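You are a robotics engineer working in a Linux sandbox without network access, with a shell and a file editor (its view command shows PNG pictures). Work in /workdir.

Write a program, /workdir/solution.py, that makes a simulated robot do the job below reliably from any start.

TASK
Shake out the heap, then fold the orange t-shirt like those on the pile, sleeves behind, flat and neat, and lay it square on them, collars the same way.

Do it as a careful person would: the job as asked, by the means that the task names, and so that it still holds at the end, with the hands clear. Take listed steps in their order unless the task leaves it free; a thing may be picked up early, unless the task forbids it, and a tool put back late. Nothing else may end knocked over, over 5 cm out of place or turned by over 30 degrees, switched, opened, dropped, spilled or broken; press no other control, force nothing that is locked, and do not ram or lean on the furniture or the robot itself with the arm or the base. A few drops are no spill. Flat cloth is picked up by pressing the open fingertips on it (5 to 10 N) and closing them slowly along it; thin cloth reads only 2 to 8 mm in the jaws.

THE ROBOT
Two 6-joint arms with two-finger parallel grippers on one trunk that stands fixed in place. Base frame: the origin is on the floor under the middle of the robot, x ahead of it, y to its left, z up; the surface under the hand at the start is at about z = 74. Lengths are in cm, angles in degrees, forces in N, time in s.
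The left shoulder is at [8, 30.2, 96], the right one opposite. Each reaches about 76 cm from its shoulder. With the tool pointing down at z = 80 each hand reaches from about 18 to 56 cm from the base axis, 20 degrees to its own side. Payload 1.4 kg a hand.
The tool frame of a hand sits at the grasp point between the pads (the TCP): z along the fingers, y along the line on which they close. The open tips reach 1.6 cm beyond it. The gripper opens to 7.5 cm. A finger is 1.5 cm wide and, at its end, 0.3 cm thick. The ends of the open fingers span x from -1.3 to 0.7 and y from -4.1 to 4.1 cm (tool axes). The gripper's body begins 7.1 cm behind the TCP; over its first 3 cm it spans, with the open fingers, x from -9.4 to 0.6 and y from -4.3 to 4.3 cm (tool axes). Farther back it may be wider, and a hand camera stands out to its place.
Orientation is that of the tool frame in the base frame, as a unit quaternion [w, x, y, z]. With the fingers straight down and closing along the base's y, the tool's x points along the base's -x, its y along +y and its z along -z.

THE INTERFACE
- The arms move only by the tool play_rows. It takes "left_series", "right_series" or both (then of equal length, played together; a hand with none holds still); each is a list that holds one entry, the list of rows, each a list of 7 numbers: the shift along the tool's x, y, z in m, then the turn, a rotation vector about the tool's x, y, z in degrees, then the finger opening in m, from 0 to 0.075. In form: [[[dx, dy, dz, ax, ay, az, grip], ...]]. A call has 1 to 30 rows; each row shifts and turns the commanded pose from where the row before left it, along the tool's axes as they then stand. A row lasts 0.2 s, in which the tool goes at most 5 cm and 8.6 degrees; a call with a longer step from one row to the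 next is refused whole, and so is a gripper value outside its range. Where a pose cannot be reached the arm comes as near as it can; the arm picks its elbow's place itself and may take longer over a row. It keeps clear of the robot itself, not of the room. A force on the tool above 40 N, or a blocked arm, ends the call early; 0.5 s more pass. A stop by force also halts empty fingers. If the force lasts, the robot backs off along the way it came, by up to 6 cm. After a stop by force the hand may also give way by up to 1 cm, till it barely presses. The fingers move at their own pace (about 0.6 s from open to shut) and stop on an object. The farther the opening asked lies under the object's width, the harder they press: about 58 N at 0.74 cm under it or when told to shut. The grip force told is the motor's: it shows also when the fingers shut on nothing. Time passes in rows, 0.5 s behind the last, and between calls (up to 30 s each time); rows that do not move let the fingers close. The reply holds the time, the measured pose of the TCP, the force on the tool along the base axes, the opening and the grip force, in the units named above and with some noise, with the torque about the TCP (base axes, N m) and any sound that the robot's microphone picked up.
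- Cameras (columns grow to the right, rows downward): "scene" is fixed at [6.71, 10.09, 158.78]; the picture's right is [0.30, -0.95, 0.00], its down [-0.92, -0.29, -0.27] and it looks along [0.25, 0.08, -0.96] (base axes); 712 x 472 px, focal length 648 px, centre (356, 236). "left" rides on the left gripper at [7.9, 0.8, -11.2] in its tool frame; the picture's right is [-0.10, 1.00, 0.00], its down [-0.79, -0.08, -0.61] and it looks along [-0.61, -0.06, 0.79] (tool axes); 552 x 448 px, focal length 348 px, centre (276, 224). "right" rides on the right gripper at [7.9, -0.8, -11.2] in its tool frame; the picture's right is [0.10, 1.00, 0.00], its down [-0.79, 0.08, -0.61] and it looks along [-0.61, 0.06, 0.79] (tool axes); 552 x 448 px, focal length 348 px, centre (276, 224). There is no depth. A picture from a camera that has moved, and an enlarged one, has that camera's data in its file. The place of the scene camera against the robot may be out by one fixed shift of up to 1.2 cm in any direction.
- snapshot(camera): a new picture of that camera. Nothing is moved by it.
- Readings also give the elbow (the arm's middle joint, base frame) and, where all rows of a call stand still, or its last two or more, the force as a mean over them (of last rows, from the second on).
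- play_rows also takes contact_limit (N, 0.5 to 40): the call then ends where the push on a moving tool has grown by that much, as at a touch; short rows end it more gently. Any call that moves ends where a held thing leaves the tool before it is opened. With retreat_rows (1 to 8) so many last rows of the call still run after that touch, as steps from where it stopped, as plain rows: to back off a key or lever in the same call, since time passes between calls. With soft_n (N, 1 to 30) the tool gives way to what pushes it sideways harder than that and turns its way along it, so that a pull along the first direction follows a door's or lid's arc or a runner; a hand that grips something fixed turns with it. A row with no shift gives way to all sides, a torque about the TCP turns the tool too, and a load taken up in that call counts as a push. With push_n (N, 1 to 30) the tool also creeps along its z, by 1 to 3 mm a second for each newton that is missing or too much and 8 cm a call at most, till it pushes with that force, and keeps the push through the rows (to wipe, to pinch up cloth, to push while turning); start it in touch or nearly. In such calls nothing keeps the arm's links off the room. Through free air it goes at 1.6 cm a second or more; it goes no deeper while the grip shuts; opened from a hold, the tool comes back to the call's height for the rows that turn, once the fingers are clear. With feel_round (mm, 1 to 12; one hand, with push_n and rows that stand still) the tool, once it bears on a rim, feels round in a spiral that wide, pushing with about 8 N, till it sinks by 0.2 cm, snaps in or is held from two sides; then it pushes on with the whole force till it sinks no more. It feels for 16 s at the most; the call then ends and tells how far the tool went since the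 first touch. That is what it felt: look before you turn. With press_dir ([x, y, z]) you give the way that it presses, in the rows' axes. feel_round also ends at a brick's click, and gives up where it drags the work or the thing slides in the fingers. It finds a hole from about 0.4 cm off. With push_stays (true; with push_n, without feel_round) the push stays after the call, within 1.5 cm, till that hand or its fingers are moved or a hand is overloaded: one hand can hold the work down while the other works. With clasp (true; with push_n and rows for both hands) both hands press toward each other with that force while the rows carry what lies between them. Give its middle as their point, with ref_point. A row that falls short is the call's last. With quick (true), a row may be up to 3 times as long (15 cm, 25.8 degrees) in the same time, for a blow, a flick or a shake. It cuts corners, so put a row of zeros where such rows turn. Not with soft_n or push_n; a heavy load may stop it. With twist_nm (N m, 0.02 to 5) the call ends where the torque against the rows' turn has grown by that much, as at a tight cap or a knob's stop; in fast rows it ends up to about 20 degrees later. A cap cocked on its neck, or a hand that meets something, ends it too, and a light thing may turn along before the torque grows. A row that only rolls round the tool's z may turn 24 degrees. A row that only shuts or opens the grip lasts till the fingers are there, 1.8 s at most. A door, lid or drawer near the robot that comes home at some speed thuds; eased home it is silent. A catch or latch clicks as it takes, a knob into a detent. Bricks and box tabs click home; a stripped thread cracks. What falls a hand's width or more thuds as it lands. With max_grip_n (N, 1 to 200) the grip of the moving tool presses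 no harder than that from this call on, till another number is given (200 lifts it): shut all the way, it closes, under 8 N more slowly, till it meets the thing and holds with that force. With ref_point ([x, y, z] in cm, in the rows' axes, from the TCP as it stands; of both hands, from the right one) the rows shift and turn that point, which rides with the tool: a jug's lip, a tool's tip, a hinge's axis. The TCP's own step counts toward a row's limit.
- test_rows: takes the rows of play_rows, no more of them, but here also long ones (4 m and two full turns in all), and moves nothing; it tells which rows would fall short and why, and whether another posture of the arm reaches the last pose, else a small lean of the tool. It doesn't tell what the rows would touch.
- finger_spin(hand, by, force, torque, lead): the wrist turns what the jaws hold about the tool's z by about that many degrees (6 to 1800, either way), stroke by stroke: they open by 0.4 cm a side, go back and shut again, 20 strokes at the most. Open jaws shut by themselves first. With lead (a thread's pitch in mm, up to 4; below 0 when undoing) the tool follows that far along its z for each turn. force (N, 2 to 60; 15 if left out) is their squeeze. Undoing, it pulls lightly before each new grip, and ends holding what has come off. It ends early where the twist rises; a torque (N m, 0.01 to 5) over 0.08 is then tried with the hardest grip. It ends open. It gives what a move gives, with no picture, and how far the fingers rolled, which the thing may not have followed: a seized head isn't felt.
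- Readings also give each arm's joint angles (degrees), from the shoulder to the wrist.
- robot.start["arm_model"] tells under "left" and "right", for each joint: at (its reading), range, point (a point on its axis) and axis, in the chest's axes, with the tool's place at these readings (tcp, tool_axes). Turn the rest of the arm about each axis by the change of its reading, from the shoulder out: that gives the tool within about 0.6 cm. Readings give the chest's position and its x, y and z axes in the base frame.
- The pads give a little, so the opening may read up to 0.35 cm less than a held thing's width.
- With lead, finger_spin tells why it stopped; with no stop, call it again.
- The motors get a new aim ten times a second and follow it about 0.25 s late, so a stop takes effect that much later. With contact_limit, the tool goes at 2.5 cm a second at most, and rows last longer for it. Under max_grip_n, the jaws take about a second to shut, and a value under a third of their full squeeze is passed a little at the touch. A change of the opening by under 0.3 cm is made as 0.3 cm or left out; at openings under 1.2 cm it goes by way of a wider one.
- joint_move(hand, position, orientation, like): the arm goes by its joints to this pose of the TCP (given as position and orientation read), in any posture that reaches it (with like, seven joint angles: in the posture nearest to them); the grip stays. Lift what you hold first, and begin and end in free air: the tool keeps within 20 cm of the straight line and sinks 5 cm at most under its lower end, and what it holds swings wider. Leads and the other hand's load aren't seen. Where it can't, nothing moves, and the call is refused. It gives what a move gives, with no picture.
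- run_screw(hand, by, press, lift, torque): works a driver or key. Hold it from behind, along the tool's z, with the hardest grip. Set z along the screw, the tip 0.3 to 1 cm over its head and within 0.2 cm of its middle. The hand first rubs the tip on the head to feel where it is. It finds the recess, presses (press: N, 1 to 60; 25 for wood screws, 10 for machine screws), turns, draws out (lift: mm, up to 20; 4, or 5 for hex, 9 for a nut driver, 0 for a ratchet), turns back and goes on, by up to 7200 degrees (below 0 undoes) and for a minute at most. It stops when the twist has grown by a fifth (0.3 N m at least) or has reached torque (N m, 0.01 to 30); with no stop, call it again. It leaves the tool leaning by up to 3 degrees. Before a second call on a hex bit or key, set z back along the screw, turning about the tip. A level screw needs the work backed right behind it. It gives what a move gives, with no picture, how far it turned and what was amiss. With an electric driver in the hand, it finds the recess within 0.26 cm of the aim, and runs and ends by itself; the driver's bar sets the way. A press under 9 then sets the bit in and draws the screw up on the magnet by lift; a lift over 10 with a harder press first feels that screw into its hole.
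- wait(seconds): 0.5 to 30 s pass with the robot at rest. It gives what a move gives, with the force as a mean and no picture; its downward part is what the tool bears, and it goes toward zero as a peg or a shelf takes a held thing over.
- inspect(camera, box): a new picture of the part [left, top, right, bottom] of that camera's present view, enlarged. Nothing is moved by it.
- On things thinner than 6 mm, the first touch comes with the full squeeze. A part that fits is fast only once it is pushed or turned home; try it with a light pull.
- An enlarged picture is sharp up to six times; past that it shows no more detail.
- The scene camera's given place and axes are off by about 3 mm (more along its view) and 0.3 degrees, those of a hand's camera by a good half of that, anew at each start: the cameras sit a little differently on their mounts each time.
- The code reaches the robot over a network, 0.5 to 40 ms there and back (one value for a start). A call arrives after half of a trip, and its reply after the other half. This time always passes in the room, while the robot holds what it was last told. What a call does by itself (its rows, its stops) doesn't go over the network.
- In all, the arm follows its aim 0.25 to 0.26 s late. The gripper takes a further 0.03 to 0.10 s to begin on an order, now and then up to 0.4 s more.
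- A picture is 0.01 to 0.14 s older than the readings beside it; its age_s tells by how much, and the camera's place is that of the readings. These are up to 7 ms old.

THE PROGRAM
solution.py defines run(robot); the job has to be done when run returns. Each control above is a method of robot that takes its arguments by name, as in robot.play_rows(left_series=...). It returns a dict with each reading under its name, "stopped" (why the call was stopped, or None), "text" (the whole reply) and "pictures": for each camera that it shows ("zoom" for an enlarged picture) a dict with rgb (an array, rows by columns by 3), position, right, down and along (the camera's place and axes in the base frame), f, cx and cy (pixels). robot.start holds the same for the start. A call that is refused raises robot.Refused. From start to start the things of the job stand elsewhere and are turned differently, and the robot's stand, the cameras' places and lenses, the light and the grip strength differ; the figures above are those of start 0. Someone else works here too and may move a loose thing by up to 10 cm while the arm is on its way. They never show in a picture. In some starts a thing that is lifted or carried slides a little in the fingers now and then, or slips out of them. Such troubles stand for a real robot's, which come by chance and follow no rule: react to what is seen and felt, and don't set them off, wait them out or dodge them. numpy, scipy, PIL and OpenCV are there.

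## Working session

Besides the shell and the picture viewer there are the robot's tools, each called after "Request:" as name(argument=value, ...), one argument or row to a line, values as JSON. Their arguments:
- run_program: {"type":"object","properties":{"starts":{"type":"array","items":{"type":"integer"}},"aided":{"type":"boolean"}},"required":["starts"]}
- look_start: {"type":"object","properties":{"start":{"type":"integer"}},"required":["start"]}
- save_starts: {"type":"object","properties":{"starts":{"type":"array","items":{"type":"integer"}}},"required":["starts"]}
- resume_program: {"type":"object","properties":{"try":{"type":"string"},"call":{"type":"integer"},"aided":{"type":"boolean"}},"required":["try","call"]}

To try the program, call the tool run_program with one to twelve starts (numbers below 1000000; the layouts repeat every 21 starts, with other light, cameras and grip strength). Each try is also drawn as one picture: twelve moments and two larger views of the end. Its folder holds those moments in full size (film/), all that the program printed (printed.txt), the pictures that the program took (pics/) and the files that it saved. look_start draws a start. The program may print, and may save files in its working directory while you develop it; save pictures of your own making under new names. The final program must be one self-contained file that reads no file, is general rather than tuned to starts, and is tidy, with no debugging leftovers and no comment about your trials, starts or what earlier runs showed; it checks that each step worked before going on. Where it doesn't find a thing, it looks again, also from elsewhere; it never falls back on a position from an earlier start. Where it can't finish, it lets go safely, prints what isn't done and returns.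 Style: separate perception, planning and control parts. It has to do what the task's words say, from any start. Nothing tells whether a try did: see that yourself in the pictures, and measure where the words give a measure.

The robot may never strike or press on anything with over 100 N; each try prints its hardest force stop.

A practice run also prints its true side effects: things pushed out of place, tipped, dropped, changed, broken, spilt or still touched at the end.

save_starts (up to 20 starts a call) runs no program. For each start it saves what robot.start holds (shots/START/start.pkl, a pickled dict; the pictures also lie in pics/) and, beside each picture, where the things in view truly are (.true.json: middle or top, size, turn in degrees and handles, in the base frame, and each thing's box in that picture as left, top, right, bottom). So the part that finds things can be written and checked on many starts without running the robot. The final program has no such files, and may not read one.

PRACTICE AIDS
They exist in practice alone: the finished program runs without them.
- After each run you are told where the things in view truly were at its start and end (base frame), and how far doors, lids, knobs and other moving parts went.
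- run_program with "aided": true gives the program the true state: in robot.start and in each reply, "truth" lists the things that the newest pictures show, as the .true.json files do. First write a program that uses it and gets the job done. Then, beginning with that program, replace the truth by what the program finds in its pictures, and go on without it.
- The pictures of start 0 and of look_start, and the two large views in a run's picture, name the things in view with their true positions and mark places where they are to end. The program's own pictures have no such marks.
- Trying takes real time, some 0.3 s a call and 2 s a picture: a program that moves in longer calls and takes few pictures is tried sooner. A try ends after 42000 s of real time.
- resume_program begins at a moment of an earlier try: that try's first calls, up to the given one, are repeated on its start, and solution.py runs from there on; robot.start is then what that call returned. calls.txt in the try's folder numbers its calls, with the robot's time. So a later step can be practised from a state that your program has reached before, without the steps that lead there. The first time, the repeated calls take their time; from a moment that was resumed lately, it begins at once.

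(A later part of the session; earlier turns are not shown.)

```bash
cd /workdir; wc -l src/*.py; cat src/a_head.py; cat src/f_task.py
```

```text
  105 src/a_head.py
  149 src/b_kinematics.py
  252 src/c_perception.py
  131 src/c_shirt.py
  298 src/d_planning.py
  223 src/e_control.py
  458 src/f_task.py
 1616 total
"""Shake out a heaped t-shirt, fold it like those on the pile and lay it on them.

Lengths are in cm, angles in degrees and forces in N, all in the robot's base frame.
"""
from collections import namedtuple
from copy import copy

import cv2
import numpy as np
from scipy import ndimage
from scipy.optimize import least_squares, minimize
from scipy.spatial.transform import Rotation

LEFT, RIGHT = "left", "right"
SIDES = (LEFT, RIGHT)
SIGN = {LEFT: 1.0, RIGHT: -1.0}
OTHER = {LEFT: RIGHT, RIGHT: LEFT}
UP = np.array([0.0, 0.0, 1.0])

TABLE = 74.0
TABLE_LEFT = 50.0  # the table reaches at least this far to the left
BOARD_SIZE = np.array([38.0, 31.0])
BOARD_TOP = 75.0
FOLDED_SIZE = np.array([37.2, 28.6])
PILE_TOP = 78.9
HEM_WIDTH = 46.4
HEM_TO_DOT = 46.7


class Trouble(Exception):
    """A step did not work out."""


def vec(*values):
    return np.array(values, float)


def wrap(angle):
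    return (angle + 180) % 360 - 180


def norm(v):
    return np.linalg.norm(v, axis=-1)


def unit(v):
    return v / np.maximum(norm(v), 1e-9)[..., None]


def bearing(v):
    return np.degrees(np.arctan2(v[..., 1], v[..., 0]))


def towards(angle):
    return vec(np.cos(np.radians(angle)), np.sin(np.radians(angle)))


def turned(v, angle):
    return (turn(2, angle)[..., :2, :2] @ v[..., None])[..., 0]


def at_height(spots, height):
    spots = np.asarray(spots, float)[..., :2]
    return np.concatenate([spots, np.full(spots.shape[:-1] + (1,), height)], -1)


def turn(axis, angle):
    """Rotation matrices about a coordinate axis."""
    a = np.radians(np.asarray(angle, float))
    i, j = (axis + 1) % 3, (axis + 2) % 3
    m = np.zeros(a.shape + (3, 3))
    m[..., axis, axis] = 1
    m[..., i, i] = m[..., j, j] = np.cos(a)
    m[..., j, i], m[..., i, j] = np.sin(a), -np.sin(a)
    return m


def angle_between(a, b):
    return np.degrees(np.arccos(np.clip(((a * b).sum((-1, -2)) - 1) / 2, -1, 1)))


class Place(namedtuple("Place", "origin heading")):
    """A frame on the table top: u runs along the heading, v to its left."""

    @property
    def axes(self):
        return np.stack([towards(self.heading), towards(self.heading + 90)])

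    def spot(self, u, v=0.0):
        return self.origin + vec(u, v) @ self.axes

    def local(self, spots):
        return (np.asarray(spots)[..., :2] - self.origin) @ self.axes.T

    def moved(self, u=0.0, v=0.0, angle=0.0):
        return Place(self.spot(u, v), self.heading + angle)

    def grid(self, size, count):
        """Spots all over a rectangle of this size round the origin."""
        parts = np.linspace(-0.5, 0.5, count)
        return np.array([self.spot(u * size[0], v * size[1]) for u in parts for v in parts])

    def outside(self, spots, size):
        """Signed distance from a rectangle of this size round the origin."""
        return (np.abs(self.local(spots)) - np.asarray(size) / 2).max(-1)
# ------------------------------------------------------------------ the job

TIME_ALLOWED = 1500.0  # after this the shirt is not shaken out anew
TIME_FOR_A_GO = 400.0
MIDDLE = 16.0  # the y along which the shirt is spread out
BENCH = Place(vec(37, 35.5), -38.0)  # where it lies between its two folds
DOT_TO_FOLD = 14.8
DOT_ON_PILE = vec(-2.6, 0.0)
LAY_SKEW = 2.5  # how far the shirt lands turned to the left of where it is aimed
GATHER = 0.8  # how far the jaws draw the shirt's middle toward them
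PACKET_TOP = PILE_TOP + 3.0
SIDE_LINE = {LEFT: 1.0, RIGHT: 26.0}  # how far from the cross fold each hand holds the side fold
# Ways of the hands, as (distance along the lay, height[, forward tilt[, turn]]).
WHIP = [(45.5, 143.5), (34.5, 144.5), (30.5, 149.5), (42.5, 146.5), (53.5, 137.5), (66.5, 135.5), (61.5, 145), (62.5, 143),
        (62.5, 128.5), (57, 117), (48.5, 106), (40, 96)]
CROSS_LAY = [(37.5, 108.5), (30, 103.5), (2, 81, 15), (-1, 77.3, 25)]
SIDE_LAY_STARTS = [(-10, 127), (-10, 124), (-7, 124), (-4, 124), (-1, 123)]
SIDE_DRAG = [(6, 108), (27.2, 104.5, 0, -11), (14, 106, 0, -3)]
SIDE_LAY = [(-11.3, 86, 20), (-14.3, 82.2, 30)]


class Job:
    def __init__(self, robot):
        self.arms = Arms(robot)
        self.eyes = Eyes(robot, self.arms)
        self.pile = self.home = self.edge = None
        self.pile_moved, self.on_pile, self.top_dot = False, False, DOT_ON_PILE

    # ---- looking and pinching

    def park(self, sides=SIDES):
        goals = {side: parked(side) for side in sides if norm(self.arms.command[side][0] - parked(side)[0]) > 1}
        if goals:
            self.arms.travel(goals, 0.045)
        for side in sides:
            self.arms.anchor(side)

    def doubts(self, outline, place, size):
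        """The parts of an outline's rim, on a rectangle of the table, beyond which the cloth may go on unseen."""
        rim = outline.rim[~outline.by_table]
        rim = rim[(place.outside(rim, size) < 0) & (rim[:, 0] > self.edge + 2.5) & (rim[:, 1] < TABLE_LEFT)
                  & (self.pile.outside(rim, BOARD_SIZE) > 5)]
        return rim if len(rim) * CELL > 3 else rim[:0]

    def survey(self, place, size, sides=SIDES, height=TABLE + 0.6):
        """The shirt's outline; these free hands look at what the fixed camera misses of it on a rectangle."""
        self.park(sides)
        views, spots = self.eyes.look("scene"), place.grid(size, 10)
        spots = spots[(spots[:, 0] > self.edge + 1) & (spots[:, 1] < TABLE_LEFT)]
        for side in sides:
            try:
                outline = Outline(views, self.pile, height)
                if not len(self.doubts(outline, place, size)):
                    return outline
            except Trouble:
                pass
            closer = self.eyes.look_at(side, spots, unseen(views, spots))
            error = hand_error(closer[0], views, place.origin, 34)
            note("aligned", side, *error)
            views = views + [view.moved(*error) for view in closer]
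        return Outline(views, self.pile, height)

    def find_print(self, views, near, height, side):
        """The disc on a shirt's chest: as these views show it, else as this hand sees it from just above."""
        dot = find_dot(views, near, height)
        return find_dot(self.eyes.look_down(side, at_height(near, height)), near, height) if dot is None else dot

    def pinch(self, pinches, views, opening=0.045):
        """Pinch places found in these views, each hand steered by its own camera; a miss is tried again, deeper inside."""
        self.park([side for side in SIDES if side not in pinches and not self.arms.holds(side)])
        for _ in range(2):
            pinches = {side: pinch._replace(spot=np.maximum(pinch.spot, (self.edge + 1.5, -np.inf))) for side, pinch in pinches.items()}
            poses, steered = plan_pinches(pinches, self.arms.command, self.pile), {}
            self.arms.hover(poses, opening)
            for side, pinch in pinches.items():
                _, shift = hand_error(self.eyes.glance(side), views, pinch.spot, 13)
                note("hover", side, pinch, shift)
                steered[side] = pinch._replace(spot=pinch.spot - shift * min(1, 2.5 / (norm(shift) + 1e-6)), yaw=yaw_of(poses[side][1]))
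            self.arms.press_and_close(plan_pinches(steered, self.arms.command, self.pile))
            pinches = {side: pinch._replace(spot=pinch.spot + pinch.deeper, height=pinch.height - 0.3)
                       for side, pinch in pinches.items() if not self.arms.holds(side)}
            if not pinches:
                return
            self.arms.let_go(pinches)
        raise Trouble("the fingers caught no cloth")

    # ---- the pile

    def fit_pile(self, guess):
        """Look over the pile, and again from elsewhere as long as it isn't seen well; gives its place and the views."""
        self.park()
        views = self.eyes.look("scene")
        self.edge = self.edge or near_edge(views)
        searched = [guess or Place(shoulder(RIGHT)[:2] + 40 * towards(heading), 0.0) for heading in (-5, -55, 40)]
        place = searched.pop(0)
        for look in range(6):
            spots = place.grid(FOLDED_SIZE + 4, 7)
            views += self.eyes.look_at(RIGHT, spots, unseen(views, spots))
            pile, quality = find_pile(views, guess, search=not guess or look > 0)
            note("pile", pile, quality)
            if quality > 0.5 - 0.025 * look:
                return pile, views
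            place = pile if quality > 0.25 and look % 2 == 0 or not searched else searched.pop(0)
        raise Trouble("the pile was not found")

    def find_top_dot(self, pile, views):
        """The disc on the pile's top shirt; a hand's view from afar is too rough for this."""
        return self.find_print([view for view in views if view.hand is None], pile.spot(*DOT_ON_PILE),
                               PACKET_TOP if self.on_pile else PILE_TOP, RIGHT)

    def locate_pile(self, guess):
        """Find the pile's heading by its rim and its exact place by the disc on top."""
        self.pile, views = self.fit_pile(guess)
        dot = self.find_top_dot(self.pile, views)
        note("top dot", None if dot is None else self.pile.local(dot))
        if dot is not None and norm(self.pile.local(dot) - self.top_dot) < 4.5:
            self.pile = Place(dot, self.pile.heading).moved(*-self.top_dot)

    def move_pile(self, misfit, bench=None):
        """Slide the pile about as long as that makes its place fit better; gives the misfit that is left."""
        idle = 0
        for _ in range(5):
            before, push = self.pile, plan_push(self.pile, misfit, bench)
            if push is None or idle > 1:
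                break
            expected = Place(*after_push(before.origin, before.heading, push))
            note("push", push, expected, misfit(*expected))
            try:
                self.arms.push_pile(before, push)
            except Trouble as trouble:
                note("TROUBLE push", trouble)
                expected = before
            self.locate_pile(expected)
            idle += norm(self.pile.origin - before.origin) < 0.2 * norm(expected.origin - before.origin) + 0.4
        return misfit(*self.pile)

    def restore_pile(self):
        """Slide the pile back to where it stood."""
        if self.pile_moved:
            self.locate_pile(self.pile)
            self.move_pile(lambda origin, heading: (norm(origin - self.home.origin) / 1.1) ** 2
                           + (wrap(heading - self.home.heading) / 7) ** 2)
            self.pile_moved = norm(self.pile.origin - self.home.origin) > 3.5

    def clear_pile(self):
        """Take a badly laid shirt off the pile."""
        if self.on_pile:
            self.park()
            self.on_pile, self.top_dot = False, DOT_ON_PILE
            self.pinch({LEFT: Pinch(self.pile.spot(-10, 4), 4 * self.pile.axes[0], self.pile.heading + 90, height=PILE_TOP)},
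                       self.eyes.look("scene"))
            self.arms.carry(way(LEFT, at_height(self.pile.spot(-10, 8), 125)))
            self.put_down()

    # ---- shaking out

    def take_tips(self, outline, tips):
        """Pinch the cloth just inside a point of its rim, with each hand named."""
        inward = {side: outline.inward(tip) for side, tip in tips.items()}
        self.pinch({side: Pinch(tip + 2.2 * inward[side], 1.8 * inward[side], bearing(inward[side])) for side, tip in tips.items()},
                   outline.views)

    def pick_up(self):
        """Take the shirt by its rim, wherever that is within easy reach; gives the hand that holds it."""
        self.park()
        try:
            outline = Outline(self.eyes.look("scene"), self.pile, TABLE + 1.5)
        except Trouble:
            outline = self.survey(Place(vec(48, MIDDLE), 0.0), (50, 64), height=TABLE + 1.5)
        costs = {side: np.maximum(radius_of(side, outline.rim) - 48, 0) + 2 * np.maximum(self.edge + 11 - outline.rim[:, 0], 0)
                 + 3 * np.maximum(8 - self.pile.outside(outline.rim, BOARD_SIZE), 0) + 0.1 * norm(outline.rim - vec(38, 0))
                 + 5 * ~outline.by_table + 3 * (side == LEFT) for side in SIDES}
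        side = min(SIDES, key=lambda side: costs[side].min())
        self.take_tips(outline, {side: outline.rim[costs[side].argmin()]})
        return side

    def leave_to(self, keeper):
        """Leave the shirt to one hand, and take the other away."""
        other = OTHER[keeper]
        if self.arms.holds(other):
            self.arms.carry({**way(keeper, vec(36, 10 + 8 * SIGN[keeper], 112)), **way(other, vec(38, 10 + 22 * SIGN[other], 104))}, speed=6)
        self.arms.let_go([other])
        self.park([other])

    def shake(self, side):
        """Shake the shirt out as it hangs from one hand."""
        top = vec(36, 10 - 4 * SIGN[side], 146)
        self.arms.carry(way(side, self.arms.command[side][0] + 15 * UP, top), speed=8)
        self.arms.whip(way(side, top - 9 * UP, top, top - 9 * UP, top, top))

    def take_tail(self, holder, length):
        """Shake the shirt, trail it over the table and take its lowest point with the other hand."""
        taker, trail = OTHER[holder], Place(vec(max(35, self.edge + 13), 8), 78 * SIGN[holder])
        self.shake(holder)
        for _ in range(3):
            reach = min(40, length - 18)
            self.arms.carry(way(holder, at_height(trail.spot(-12), min(146, TABLE + length + 12)),
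                                at_height(trail.spot(reach), TABLE + max(15, length - reach - 6))), speed=6)
            outline = self.survey(trail.moved(-12), (30, 26), [taker])
            tip = outline.tip(-trail.axes[0])
            note("tail", tip)
            if radius_of(taker, tip) < PINCH_REACH - 2 and self.pile.outside(tip, BOARD_SIZE) > 4:
                return self.take_tips(outline, {taker: tip})
            length = np.clip(length - trail.local(tip)[0], 35, 90)
        raise Trouble("the shirt's end did not come within reach")

    def hang(self):
        """Lift the shirt between the hands and stretch it; gives its ridge."""
        place, ridge = Place(vec(32, MIDDLE), 0.0), Ridge(np.clip(self.arms.span() - 3, 32, 58) / 2)
        self.arms.carry(ridge.way(place, [(3, 112), (0, 138)]), speed=6)
        return self.arms.tauten(ridge, place, 138)

    def lay_away(self, ridge, middle=MIDDLE):
        """Lay the hanging shirt down with its lowest edge toward the robot, still holding it; gives its outline."""
        place, ridge = Place(vec(max(31, self.edge + 9), middle), 0.0), ridge.wider(-0.8)
        far, depth = 69 - place.origin[0], np.interp(2 * ridge.half, (45, 60, 70, 75), (66, 58, 51, 46))
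        for allowed in (13, 21):
            self.arms.carry(ridge.way(place, [(-1, min(146, TABLE + depth + 9))]), rest=3)
            self.arms.carry(ridge.way(place, [(1, TABLE + depth), (far - 3, TABLE + max(10, depth - 0.9 * (far - 4))), (far, 84)]))
            try:
                outline = Outline(self.eyes.look("scene"), self.pile)
                landed = place.local(outline.tip(vec(-1, 0)))[0]
            except Trouble:
                landed = 28
            note("landed", landed)
            if -7 < landed < allowed:
                return outline
            depth = np.clip(depth - landed + 2, 24, 66)
        raise Trouble("the shirt's lower edge did not come within reach")

    def take_hem(self, outline, corners):
        """Pinch these two ends of the hem, the first with the left hand."""
        place = Place(np.mean(corners, 0), bearing(corners[0] - corners[1]) - 90)
        self.pinch({side: Pinch(corner + vec(2.0, -1.5 * SIGN[side]) @ place.axes, vec(1.4, -1.4 * SIGN[side]) @ place.axes,
                                place.heading + 90, 40, place.heading) for side, corner in zip(SIDES, corners)}, outline.views)

    def take_lowest(self, ridge, mover):
        """Move this hand, else the nearer one, on to the corner that hangs lowest, or both to the hem; gives those hands."""
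        outline = self.lay_away(ridge)
        if mover == RIGHT and outline.tip(vec(-1, 0))[1] > 12 and not outline.hem():
            outline = self.lay_away(ridge, MIDDLE - 20)
        tip = outline.tip(vec(-1, 0))
        band = Place(vec(tip[0], MIDDLE), 0.0), (22, 64)
        doubts = self.doubts(outline, *band)
        side = mover or (LEFT if tip[1] > MIDDLE or radius_of(RIGHT, tip) > PINCH_REACH - 2 else RIGHT)
        if len(doubts):
            side = mover or (LEFT if doubts[:, 1].mean() > outline.spots[outline.spots[:, 0] < tip[0] + 11, 1].mean() else RIGHT)
            note("doubts", len(doubts), doubts.mean(0), side)
            self.arms.let_go([side])
            outline = self.survey(*band, [side])
        corners = outline.hem()
        takers = SIDES if corners else (side,)
        self.arms.let_go([side for side in takers if self.arms.holds(side)])
        if corners:
            self.take_hem(outline, corners)
        else:
            self.take_tips(outline, {side: outline.tip(vec(-1, 0))})
        return takers

    def find_hem(self):
        """Shake the shirt out and go from corner to corner till it hangs by both ends of its hem; gives that ridge."""
        failures, grips = 0, [SIDES]
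        while self.arms.clock() < TIME_ALLOWED:
            holders = self.arms.holders()
            try:
                if not holders:
                    first = self.pick_up()
                    self.take_tail(first, 60)
                    self.leave_to(OTHER[first])
                elif len(holders) == 1:
                    self.take_tail(holders[0], 76)
                    grips = [(OTHER[holders[0]],)]
                else:
                    ridge, last = self.hang(), grips[-1][0]
                    if len(grips) > 1 and -8.5 < 2 * ridge.half - HEM_WIDTH < 1.5:
                        return ridge
                    if grips[-1] == SIDES or 2 * ridge.half < HEM_WIDTH or len(grips) > 5:
                        self.leave_to(last)
                    else:
                        # A hand that has moved twice running only goes to and fro between two corners.
                        grips.append(self.take_lowest(ridge, OTHER[last] if grips[1:][-2:] == 2 * grips[-1:] else None))
                failures = 0
            except Trouble as trouble:
                note("TROUBLE hem", trouble)
                failures, holders = failures + 1, self.arms.holders()
                if failures > 5:
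                    break
                self.leave_to(holders[0]) if holders and failures < 2 else self.put_down()
        raise Trouble("the hem was not found")

    def fling(self, ridge):
        """Whip the shirt out by its hem and let it land flat, collar away; gives the place of its hem."""
        place, hem = Place(vec(0, MIDDLE), 0.0), max(24, self.edge + 1)
        self.arms.carry(ridge.wider(0.6).way(place, [(57.5, 147)]), rest=3)
        self.arms.whip(ridge.wider(0.6).way(place, WHIP))
        self.arms.carry(ridge.way(place, [(hem + 3, 80), (hem, 77.3)]), speed=3.5)
        self.arms.let_go()
        return place.moved(hem - 1.5)

    def spread(self):
        """Get the shirt to lie flat and face up; gives the line along which to fold it across, its width and the views."""
        for _ in range(6):
            ridge = self.find_hem()
            try:
                place = self.fling(ridge)
                outline = self.survey(place.moved(26), (52, 54))
                body, width = outline.body(place)
                dot = self.find_print(outline.views, body.spot(44), TABLE + 0.4, LEFT)
                note("spread", body, width, None if dot is None else body.local(dot))
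                if width and dot is not None and body.local(dot)[0] > HEM_TO_DOT - 3:
                    return body.moved(body.local(dot)[0] - DOT_TO_FOLD), width, outline.views
                # The left hand ends up with the corner that it starts from, so the right one turns the shirt over.
                sign = -1 if dot is None else 1
                self.take_tips(outline, {LEFT: outline.tip(unit(vec(-1, sign)), place.spot(0, ridge.half * sign))})
            except Trouble as trouble:
                note("TROUBLE spread", trouble)
                self.put_down()
        raise Trouble("the shirt would not lie flat")

    # ---- folding

    def fold_across(self, line, width, views):
        """Lift the shirt by its side seams on this line, and lay it on the bench with its lower half underneath."""
        self.pinch({side: Pinch(line.spot(0, (width / 2 - 2.2) * sign), -1.3 * sign * line.axes[1], line.heading, 30, line.heading + 80)
                    for side, sign in SIGN.items()}, views)
        ridge = self.arms.ridge(line.heading)
        taut = ridge.wider(2.8 + 0.6 * max(0, HEM_WIDTH - width))
        note("ridge", ridge)
        self.arms.carry(ridge.wider(-1).way(line, [(0, 84), (2, 104)]))
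        self.arms.carry(ridge.wider(-1).way(BENCH, [(26, 116)]))
        self.arms.carry(taut.way(BENCH, [(39, 112)]), speed=2.5, rest=2)
        self.arms.carry(taut.way(BENCH, CROSS_LAY), speed=3.5)
        self.arms.let_go()

    def locate_top(self):
        """If the shirt lies well on the bench: its frame at the middle of the fold, how much too long it is, and the views."""
        outline = self.survey(BENCH.moved(14, -4), (44, 44))
        fold, length, right, left = outline.top_half(BENCH)
        dot = self.find_print(outline.views, fold.spot(DOT_TO_FOLD), TABLE + 0.8, LEFT)
        if dot is None:
            raise Trouble("the print does not show on the folded shirt")
        heading = knit_heading(outline.views[0], Place(dot, fold.heading), TABLE + 0.8) or fold.heading
        u, v = fold.local(dot)
        note("half", fold, length, right - v, left - v, heading, u, v)
        longer = u - FOLDED_SIZE[0] / 2 - DOT_ON_PILE[0]
        if (abs(longer) > 2.4 or abs(length - FOLDED_SIZE[0]) > 4 or abs(heading - fold.heading) > 6
                or min(v - right, left - v) < FOLDED_SIZE[1] / 2 + 3):
            raise Trouble("the fold across is not neat")
        return Place(dot, heading).moved(-u), longer, outline.views

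    def take_side_line(self, top, views):
        """Pinch all layers at both ends of the line along which the right side is to be folded, and lift them."""
        side_line = -FOLDED_SIZE[1] / 2
        # Beyond the right hand the fold follows its jaws, so they point a little toward the collar.
        self.pinch({side: Pinch(top.spot(SIDE_LINE[side], side_line), SIGN[side] * top.axes[0], top.heading + closing, slack, top.heading)
                    for side, closing, slack in ((LEFT, 90, 25), (RIGHT, 100, 8))}, views, opening=0.07)
        line = top.moved(np.mean([*SIDE_LINE.values()]), side_line, 90)
        ridge = self.arms.ridge(line.heading)
        note("ridge", ridge)
        self.arms.carry(ridge.wider(-0.5).way(line, [(0, 84), (4, 100), (6, 124)]), speed=3.5)
        return ridge

    def lay_error(self):
        """How far the laid shirt is shifted and turned on the pile, if the fixed camera shows its print."""
        views, wanted = self.eyes.look("scene"), self.pile.spot(*self.top_dot)
        dot = find_dot(views, wanted, PACKET_TOP)
        if dot is None:
            return np.zeros(3)
        heading = knit_heading(views[0], Place(dot, self.pile.heading), PACKET_TOP) or self.pile.heading
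        return vec(*self.pile.local(dot) - self.top_dot, heading - self.pile.heading - LAY_SKEW / 2)

    def lay_on_pile(self, top, longer, views):
        """Lay the shirt on the pile, to the left and back, so that both sides end up behind it; lay it anew till it is square."""
        ridge = self.take_side_line(top, views)
        aim = self.pile.moved(np.mean([*SIDE_LINE.values()]) - (FOLDED_SIZE[0] + longer) / 2, 0, -LAY_SKEW)
        self.arms.carry(ridge.way(aim.moved(angle=90), [(6, 127)]), speed=3.5)
        taut = ridge.wider(3.5)
        self.on_pile, self.top_dot = True, DOT_ON_PILE + (longer / 2, -GATHER)
        # A fold that is laid again comes out wider, so the shirt is then dragged less far.
        for tries_left, short in ((2, 0.0), (1, 1.3), (0, 1.8)):
            place = aim.moved(angle=90)
            self.arms.carry(taut.way(place, [taut.within_reach(place, SIDE_LAY_STARTS)]), speed=2.5, rest=3)
            self.arms.carry(taut.way(place, [(u - short, *rest) for u, *rest in SIDE_DRAG] + SIDE_LAY), speed=2.5)
            error = self.lay_error()
            note("laid", error)
            if not tries_left or (np.abs(error) < (1.6, 1.7, 5.5)).all():
                break
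            aim = aim.moved(*-vec(0.8, 0.6, 0.5) * np.clip(error, (-4, -4, -10), (4, 4, 10)))
            self.arms.carry(ridge.wider(2).way(place, [SIDE_LAY[0], (3, 104), (2, 122)]), speed=4)
        self.arms.let_go()

    def check_packet(self, slack):
        """Make sure that the shirt lies square on the pile, print up, with nothing hanging over."""
        self.park()
        fixed, spots = self.eyes.look("scene"), self.pile.grid(FOLDED_SIZE + 6, 7)
        closer = self.eyes.look_at(RIGHT, spots, unseen(fixed, spots))
        dot, wanted = self.find_top_dot(self.pile, fixed), self.top_dot
        self.top_dot = vec(np.inf, 0) if dot is None else self.pile.local(dot)
        faults = vec(*np.abs(self.top_dot - wanted), overhang(fixed, self.pile), overhang(closer, fit_pile(closer, self.pile)))
        note("packet", self.top_dot - wanted, faults[2:])
        if (faults > vec(2.2, 2.0, 2.7, 5.0) + slack).any():
            raise Trouble("the shirt does not lie square on the pile")

    def put_down(self):
        """Lay whatever the hands hold in the middle of the table, and let it go."""
        holders, place = self.arms.holders(), Place(vec(44, MIDDLE + 10), 0.0)
        try:
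            if len(holders) == 1:
                self.leave_to(holders[0])
            if holders:
                self.on_pile, self.top_dot = False, DOT_ON_PILE
                ways = Ridge(13).way(place, [(0, 132), (0, 86)])
                self.arms.carry({side: ways[side] for side in holders})
        finally:
            self.arms.let_go()
            self.park()

    def fold(self, slack):
        """One go at folding the shirt and laying it on the pile; the slack widens what passes as square."""
        if self.pile is None:
            self.pile, _ = self.fit_pile(None)
        self.put_down()
        self.clear_pile()
        self.restore_pile()
        self.fold_across(*self.spread())
        top, _, _ = self.locate_top()
        self.locate_pile(self.pile)
        self.home, self.pile_moved = self.home or self.pile, True
        if self.move_pile(lambda origin, heading: lay_strain(origin, heading, top), top) > 20:
            raise Trouble("the pile could not be brought within reach of both hands")
        self.lay_on_pile(*self.locate_top())
        self.check_packet(slack)

    def tidy_up(self):
        """Leave the pile where it stood and the hands empty and clear."""
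        for step in (self.put_down, self.restore_pile, self.restore_pile, self.park):
            try:
                step()
            except Trouble as trouble:
                print("While tidying up:", trouble)
        if self.pile_moved:
            print("Not done: the pile is not back in its place")


def run(robot):
    job, done = Job(robot), False
    for slack in (0.0, 0.3, 0.6, 0.8, 1.0):
        try:
            job.fold(slack)
            done = True
        except Trouble as trouble:
            print("This go failed:", trouble)
            note("TROUBLE job", trouble)
        if done or job.arms.clock() > TIME_ALLOWED - TIME_FOR_A_GO:
            break
    if not done:
        print("Not done: the shirt does not lie neatly folded on the pile")
    job.tidy_up()
```

```bash
cd /workdir; cat src/c_shirt.py
```

```text
HALO = 0.3  # how far an outline lies outside the cloth's true edge


def near_edge(views):
    """How far ahead the table begins in front of the robot."""
    points = at_height(np.stack(np.mgrid[8:32:0.5, -8:44:2], -1), TABLE)
    cloth, wood, grey = sum(view.evidence(points) for view in views)
    return np.median(points[np.cumsum(cloth + wood - grey, 0).argmin(0), 0, 0])


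def find_dot(views, near, height):
    """The middle of the pale disc that is printed on the shirt's chest, from the first view that shows it near this spot."""
    offsets = np.stack(np.mgrid[-32:33, -32:33], -1) * 0.5
    points, radius = at_height(near + offsets, height), norm(offsets[22:-22, 22:-22])
    core, whole, ring = (np.float32(part / part.sum()) for part in (radius < 2.4, radius < 3, (radius > 3.5) & (radius < 4.8)))
    for view in views:
        blue, cloth, free = (view.sample(image, points) for image in (np.log(view.rgb[..., 2] + 14), view.cloth, view.free))
        inside, round_it = (cv2.filter2D(blue * free, -1, part) / (cv2.filter2D(free, -1, part) + 1e-3) for part in (core, ring))
        score = ((inside - round_it) * (cv2.filter2D(cloth, -1, ring) > 0.4) * (cv2.filter2D(free, -1, core) > 0.6)
                 * (view.steepness(points) > 0.45) * (norm(offsets) < 11))
        note("dot", score.max(), points.reshape(-1, 3)[score.argmax()])
        if score.max() > 0.55 and cv2.filter2D(free, -1, whole).flat[score.argmax()] > 0.88:
            return points[score > 0.85 * score.max()].mean(0)[:2]
    return None


def knit_heading(view, near, height):
    """The way in which the knit's ribs, and so the shirt's length, run round a place; None if they don't show."""
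    offsets = np.stack(np.mgrid[-60:61, -60:61], -1) * 0.2
    points = at_height(near.origin + offsets, height)
    weight = (cv2.erode(view.sample(view.cloth, points), np.ones((5, 5))) > 0.6) * ramp(norm(offsets), 12, 6)
    shade = view.sample(view.shade, points)
    spectrum = np.abs(np.fft.fft2(np.clip(shade - blur(shade, 4), -0.04, 0.04) * weight, (1024, 1024)))
    headings = near.heading + np.arange(-25, 25.1, 0.5)
    waves = towards(headings + 90)[..., None] / np.arange(1.1, 1.45, 0.02) * 0.2 * 1024
    strength = spectrum[tuple(waves.round().astype(int))].max(1)
    note("knit", headings[strength.argmax()], strength.max() / (np.median(strength) + 1e-9))
    return headings[strength.argmax()] if strength.max() > 4 * np.median(strength) else None


def straight_line(along, across):
    """Offset and slant of the line that most of these points follow, and how far they stray from it."""
    fit = least_squares(lambda p: across - p[0] - p[1] * along, (np.median(across), 0.0), loss="cauchy", f_scale=0.5)
    return fit.x[0], np.degrees(np.arctan(fit.x[1])), np.percentile(np.abs(fit.fun), 85)


class Outline:
    """The patch that the loose shirt covers, seen from above at some height."""

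    def __init__(self, views, pile, height=TABLE + 0.6):
        points, self.views = at_height(GRID, height), views
        cloth, wood, grey = sum(view.evidence(points) * (view.off_pile(points, pile, FOLDED_SIZE + 2.5, BOARD_TOP, PILE_TOP) > 0)
                                for view in views)
        mask = np.uint8((cloth + wood > 0.15) & (blur(cloth - wood - 0.3 * grey, 0.3 / CELL) > 0))
        mask = cv2.morphologyEx(cv2.morphologyEx(mask, cv2.MORPH_OPEN, disc(0.75)), cv2.MORPH_CLOSE, disc(0.75))
        labels, count = ndimage.label(mask)
        sizes = np.bincount(labels[(GRID[..., 0] > 16) & (GRID[..., 0] < 75)], minlength=count + 1)[1:]
        if not count or sizes.max() * CELL ** 2 < 40:
            raise Trouble("the shirt is not in sight")
        mask = ndimage.binary_fill_holes(labels == sizes.argmax() + 1)
        rim = tuple(max(cv2.findContours(np.uint8(mask), cv2.RETR_EXTERNAL, cv2.CHAIN_APPROX_NONE)[0], key=len)[:, 0].T[::-1])
        self.spots, self.rim = GRID[mask], GRID[rim]
        self.by_table = cv2.dilate(np.uint8((wood > 0.15) & ~mask), disc(1.5))[rim] > 0

    def inward(self, spot, radius=6.0):
        """The direction in which the cloth lies from a spot on its rim."""
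        return unit(self.spots[norm(self.spots - spot) < radius].mean(0) - spot)

    def tip(self, direction, near=None):
        """The point of the cloth that juts out farthest in a direction; with near, within a hand's breadth of that."""
        rim = self.rim if near is None else self.rim[norm(self.rim - near) < 7]
        if not len(rim):
            raise Trouble("a corner of the shirt is not where it was put")
        reach = rim @ direction
        front = rim[reach > reach.max() - 0.4]
        return front[norm(front - np.median(front, 0)).argmin()]

    def hem(self):
        """The two ends, left one first, of a straight edge of the hem's length that faces the robot, or None."""
        front = self.rim[self.rim[:, 0] < self.rim[:, 0].min() + 24]
        best, least = None, 0.75
        for slant in range(-30, 31, 5):
            place = Place(vec(0, 0), slant)
            u, v = place.local(front).T
            near = u < u.min() + 9
            left, right = (front[near][(SIGN[side] * 0.8 * v - u)[near].argmax()] for side in SIDES)
            place, width = Place((left + right) / 2, bearing(left - right) - 90), norm(left - right)
            u, v = place.local(self.spots).T
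            edge = np.array([u[np.abs(v - part * width) < 1].min(initial=9) for part in np.linspace(-0.45, 0.45, 15)])
            body = np.mean([np.ptp(v[np.abs(u - depth) < 0.5]) if (np.abs(u - depth) < 0.5).any() else 0 for depth in (5, 10)])
            misfit = max(abs(width - 44) / 7, np.abs(edge).max() / 4.5, abs(body - width) / 8, abs(place.heading) / 25)
            if misfit < least:
                best, least = (left, right), misfit
        note("hem", best, least)
        return best

    def ends(self, place, lines):
        """Where the cloth begins and ends along a place's axis, on lines at these distances to its left."""
        u, v = place.local(self.spots).T
        strips = [u[np.abs(v - line) < 0.5] for line in lines]
        if not all(len(strip) for strip in strips):
            raise Trouble("the shirt does not lie where it was put")
        return np.array([(strip.min() + HALO, strip.max() - HALO) for strip in strips]).T

    def sides(self, place, lines):
        """The cloth's right and left edges on lines across a place's axis."""
        return self.ends(place.moved(angle=90), -np.asarray(lines))

    def body(self, place):
        """For a shirt spread out from this place: its frame at the middle of the hem, and its width if it lies flat."""
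        lines = np.arange(5.0, 33)
        for _ in range(2):
            right, left = self.sides(place, lines)
            offset, slant, _ = straight_line(lines, (left + right) / 2)
            place = place.moved(0, offset, slant)
        hem = self.ends(place, np.linspace(-18, 18, 13))[0]
        right, left = self.sides(place, lines)
        width = np.median((left - right)[-9:])
        note("body", place, width, np.percentile(left - right, 15), np.round(hem, 1), np.round(right[::3], 1), np.round(left[::3], 1))
        flat = -2.6 < width - HEM_WIDTH < 2 and np.percentile(left - right, 15) > HEM_WIDTH - 5 and np.ptp(np.sort(hem)[2:-2]) < 4.5
        return place.moved(np.median(hem), np.median((left + right)[-9:]) / 2), width if flat else None

    def top_half(self, place):
        """For a shirt folded across: its frame, from the fold toward the collar, its length, and its right and left edges."""
        lines = np.linspace(-18, 18, 19)
        offset, slant, stray = straight_line(lines, self.ends(place, lines)[0])
        place = place.moved(offset, 0, -slant)
        right, left = np.median(self.sides(place, np.arange(2.0, 6)), 1)
        far = self.ends(place, lines)[1]
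        note("top", place, stray, right, left, np.round(far, 1))
        return place, far[3:-3].max(), right, left
```

```bash
cd /workdir; cat tmp/drape.py; cat tmp/drape2.py
```

```text
import sys; sys.path.insert(0,'/workdir/dev')
from off import *
import re,collections
P=dict(l0=3,wl=.5,x0=31,wx=.6,ws=1.0,near=9,free=3.0,wh=0.)
HALF_SHIRT = np.array([(0, 0), (0, 23.2), (40, 23.2), (40.5, 26), (54, 33.5), (61.5, 22), (67, 8), (65.5, 0)], float)
SHIRT = np.vstack([HALF_SHIRT, HALF_SHIRT[-2::-1] * (1, -1)])
HEM_END, SLEEVE_TIP = HALF_SHIRT[[1, 4]]
def shirt_rim(step):
    return np.vstack([np.linspace(a, b, max(1, round(norm(b - a) / step)), endpoint=False) for a, b in zip(SHIRT, SHIRT[1:])])
def draped(points, left, right):
    along, offsets = unit(left - right), points - (left + right) / 2
    across, depth = (offsets * along).sum(-1), offsets[..., 1] * along[..., 0] - offsets[..., 0] * along[..., 1]
    beyond = np.maximum(np.abs(across) - norm(left - right) / 2, 0)
    return np.stack([-np.hypot(depth, 0.8 * beyond), across - 0.6 * np.sign(across) * beyond], -1), depth > 0
class Drape:
    def __init__(self, votes, top, span):
        behind = np.cumsum(votes[::-1], 0)[::-1]
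        holds = shirt_rim(4)
        left, right = holds[np.array(np.nonzero((holds[:, 1:] >= 0) & (np.abs(norm(holds[:, None] - holds) - span - 5) < 9)))]
        rim = np.round(draped(shirt_rim(0.7), left[:, None], right[:, None])[0]).astype(int)
        fronts = np.zeros((len(left), 101), int)
        np.minimum.at(fronts, (np.arange(len(left))[:, None], rim[..., 1] + 50), rim[..., 0])
        shifts = np.stack(np.mgrid[-14:13, -6:7:2], -1).reshape(-1, 2)
        x, y = np.round(top - GRID[0, 0] + shifts).astype(int).T[..., None]
        seen = behind[np.clip(x + fronts[:, None], 0, len(behind) - 1), np.clip(y + np.arange(-50, 51), 0, behind.shape[1] - 1)].sum(-1)
        score = seen - P['wl'] * (norm(left - right)[:, None] - span - P['l0']) ** 2 - shifts ** 2 @ (P['wx'], P['ws'])
        tips=np.array([HEM_END,SLEEVE_TIP,HEM_END*(1,-1),SLEEVE_TIP*(1,-1),(66,0),(67,8),(67,-8)])
        score=score-P['wh']*(norm(left[:,None]-tips).min(1)+norm(right[:,None]-tips).min(1))[:,None]
        best, shift = np.unravel_index(score.argmax(), score.shape)
        self.held, self.top = {LEFT: left[best], RIGHT: right[best]}, top + shifts[shift]
        upper=(np.minimum(left[:,0],right[:,0])>36)&(left[:,1]*right[:,1]<0)
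        self.upper_gap=score.max()-score[upper].max(initial=-1e3)
    def spot(self, points):
        return self.top + draped(points, *self.held.values())[0]
    def front_up(self,points): return ~draped(points, *self.held.values())[1]
    def clear(self,point):
        rim=shirt_rim(1); other=self.spot(rim[self.front_up(rim)!=self.front_up(point)])
        if len(other)<3: return 99
        return -cv2.pointPolygonTest(cv2.convexHull(np.float32(other)),tuple(map(float,self.spot(point))),True)
def make(d):
    c,w=np.float32(d['c']),np.float32(d['w']); vote=(c-w)/(c+w+.1); vote[60:]=0; vote[:18]=0
    return Drape(vote,vec(d['A']+P['x0'],(d['tips'][LEFT][1]+d['tips'][RIGHT][1])/2),norm(d['tips'][LEFT]-d['tips'][RIGHT]))
MARK=np.array([(0,23.2),(0,-23.2),(54,-33.5),(54,33.5),(65.5,0)]); NM=['Ha','Hb','Sb','Sa','N']
def name(p):
    dd=norm(MARK-p); k=dd.argmin(); return NM[k]+'%.0f'%dd[k]
def options(dr):
    out=[]
    for side in SIDES:
        kept=dr.held[OTHER[side]]
        for sign in (1,-1):
            tip=SLEEVE_TIP*(1,sign); spot=dr.spot(tip)
            if spot[0]>56 or dr.clear(tip)<P['free'] or norm(kept-tip)<20: continue
            cost=min(norm(kept-SLEEVE_TIP*(1,-sign)),15+.2*norm(kept-HEM_END*(1,-sign)),19+.2*norm(kept-HEM_END*(1,sign)))
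            out.append((cost+.15*max(0,radius_of(side,spot)-54),side,sign,spot))
    return sorted(out,key=lambda o:o[0])
def refine(d,dr,sign):
    tip=SLEEVE_TIP*(1,sign); spot=dr.spot(tip); direction=unit(spot-dr.spot(tip-vec(1.0,5*sign)))
    rim=d['rim']; ok=norm(rim-spot)<P['near']
    if not ok.any(): return None,False
    reach=np.where(ok,rim@direction,-1e3); front=reach>reach.max()-.4; p=rim[front][norm(rim[front]-np.median(rim[front],0)).argmin()]
    return p,d['bt'][norm(rim-p)<3].mean()>.8
D=[d for d in pickle.load(open('/workdir/tmp/hang.pkl','rb')) if d['rim'] is not None]
def cls(s):
    m=re.fullmatch(r'([HSN])([ab]?)(\d+),([HSN])([ab]?)(\d+)',s)
    if not m: return '?'
    k1,s1,d1,k2,s2,d2=m.groups(); far='~' if max(int(d1) if k1=='H' else 0,int(d2) if k2=='H' else 0)>5 else ''
    if k1==k2=='S': return 'SS'
    if {k1,k2}=={'S','H'}: return ('diag' if s1!=s2 else 'side')+far
    return k1+k2+far
def judge(d):
    dr=d['dr']=make(d); d['pick']=None
    if d['hem'] and dr.upper_gap<P.get('ug',40): return 'hem ok' if cls(d['s'])=='SS' else 'hem BAD'
    o=options(dr)
    if not o: return 'upper' if dr.upper_gap==0 else 'fallback'
    _,side,sign,spot=o[0]; p,seen=refine(d,dr,sign); d['pick']=(side,spot,p)
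    if not seen: p=spot
    dist=norm(d['marks'][:,:2]-p); k=2+dist[2:4].argmin(); kept=d['s'].split(',')[side==LEFT]
    tag='' if seen else ' unseen'
    if dist[k]>(9 if seen else 12): return 'MISS'+tag
    if dist[:2].min()<5: return 'OVERLAP'+tag
    return ('SS' if kept[0]=='S' and kept[:2]!=NM[k] else 'SAME' if kept[0]=='S' else 'NECK' if kept[0]=='N' else 'diag' if kept[1]!=NM[k][1] else 'side')+tag
def draw(d):
    dr=d['dr']; im=d['im'].copy(); px=lambda p:(int(round((58-p[1])*3)),int(round((80-p[0])*3)))
    for p in dr.spot(shirt_rim(1.4)): cv2.circle(im,px(p),0,(0,255,255),-1)
    for k,q in enumerate(d['marks']): cv2.circle(im,px(q),3,[(0,0,255),(0,160,255),(0,160,0),(0,255,0),(255,255,255)][k],-1)
    if d['pick']:
        side,spot,p=d['pick']; cv2.drawMarker(im,px(spot if p is None else p),(255,0,255),cv2.MARKER_CROSS,12,2)
    cv2.putText(im,d['run'].split('start')[1]+' #%d %s'%(d['call'],d['s']),(2,12),0,.42,(255,255,255),1)
    cv2.putText(im,'%s,%s %s %s'%(name(dr.held[LEFT]),name(dr.held[RIGHT]),d['pick'][0][0] if d['pick'] else '',d['res']),(2,192),0,.45,(255,255,0),1); return im
def table():
    T=collections.defaultdict(collections.Counter)
    for d in D: d['res']=judge(d); T[cls(d['s'])][d['res']]+=1
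    for c in sorted(T): print('  ',c,dict(T[c].most_common()))
if __name__=='__main__':
    for a in sys.argv[3:]: k,v=a.split('='); P[k]=float(v)
    table(); L=[d for d in D if re.fullmatch(sys.argv[1],cls(d['s'])) and re.fullmatch(sys.argv[2],d['res'])]; print(len(L)); show([draw(d) for d in L[::1+len(L)//43]],7)
import sys; sys.path.insert(0,'/workdir/tmp')
import drape
from drape import *
for d in D:
    first=False; turn=False
    for l in open(f"/workdir/runs/{d['run']}/log.txt"):
        m=re.match(r'#(\d+) ',l)
        if m and int(m.group(1))>=d['call']: break
        if 'whip<shake' in l: first=True
        if 'take_lowest' in l and ('press_and' in l or 'let_go' in l) or 'take_tips<take_lowest' in l: first=False
        if 'take_tips<spread' in l or 'pinch<take_tips' in l and 0: turn=True
    d['first']=first
def rel(d):
    c=cls(d['s'])
    return d['first'] or c in('diag','side','SS')
drape.D[:]=[d for d in D if rel(d)]
if __name__=='__main__':
    for a in sys.argv[3:]: k,v=a.split('='); P[k]=float(v)
    table(); L=[d for d in D if re.fullmatch(sys.argv[1],cls(d['s'])) and re.fullmatch(sys.argv[2],d['res'])]; print(len(L)); L and show([draw(d) for d in L[::1+len(L)//50]],7)
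```

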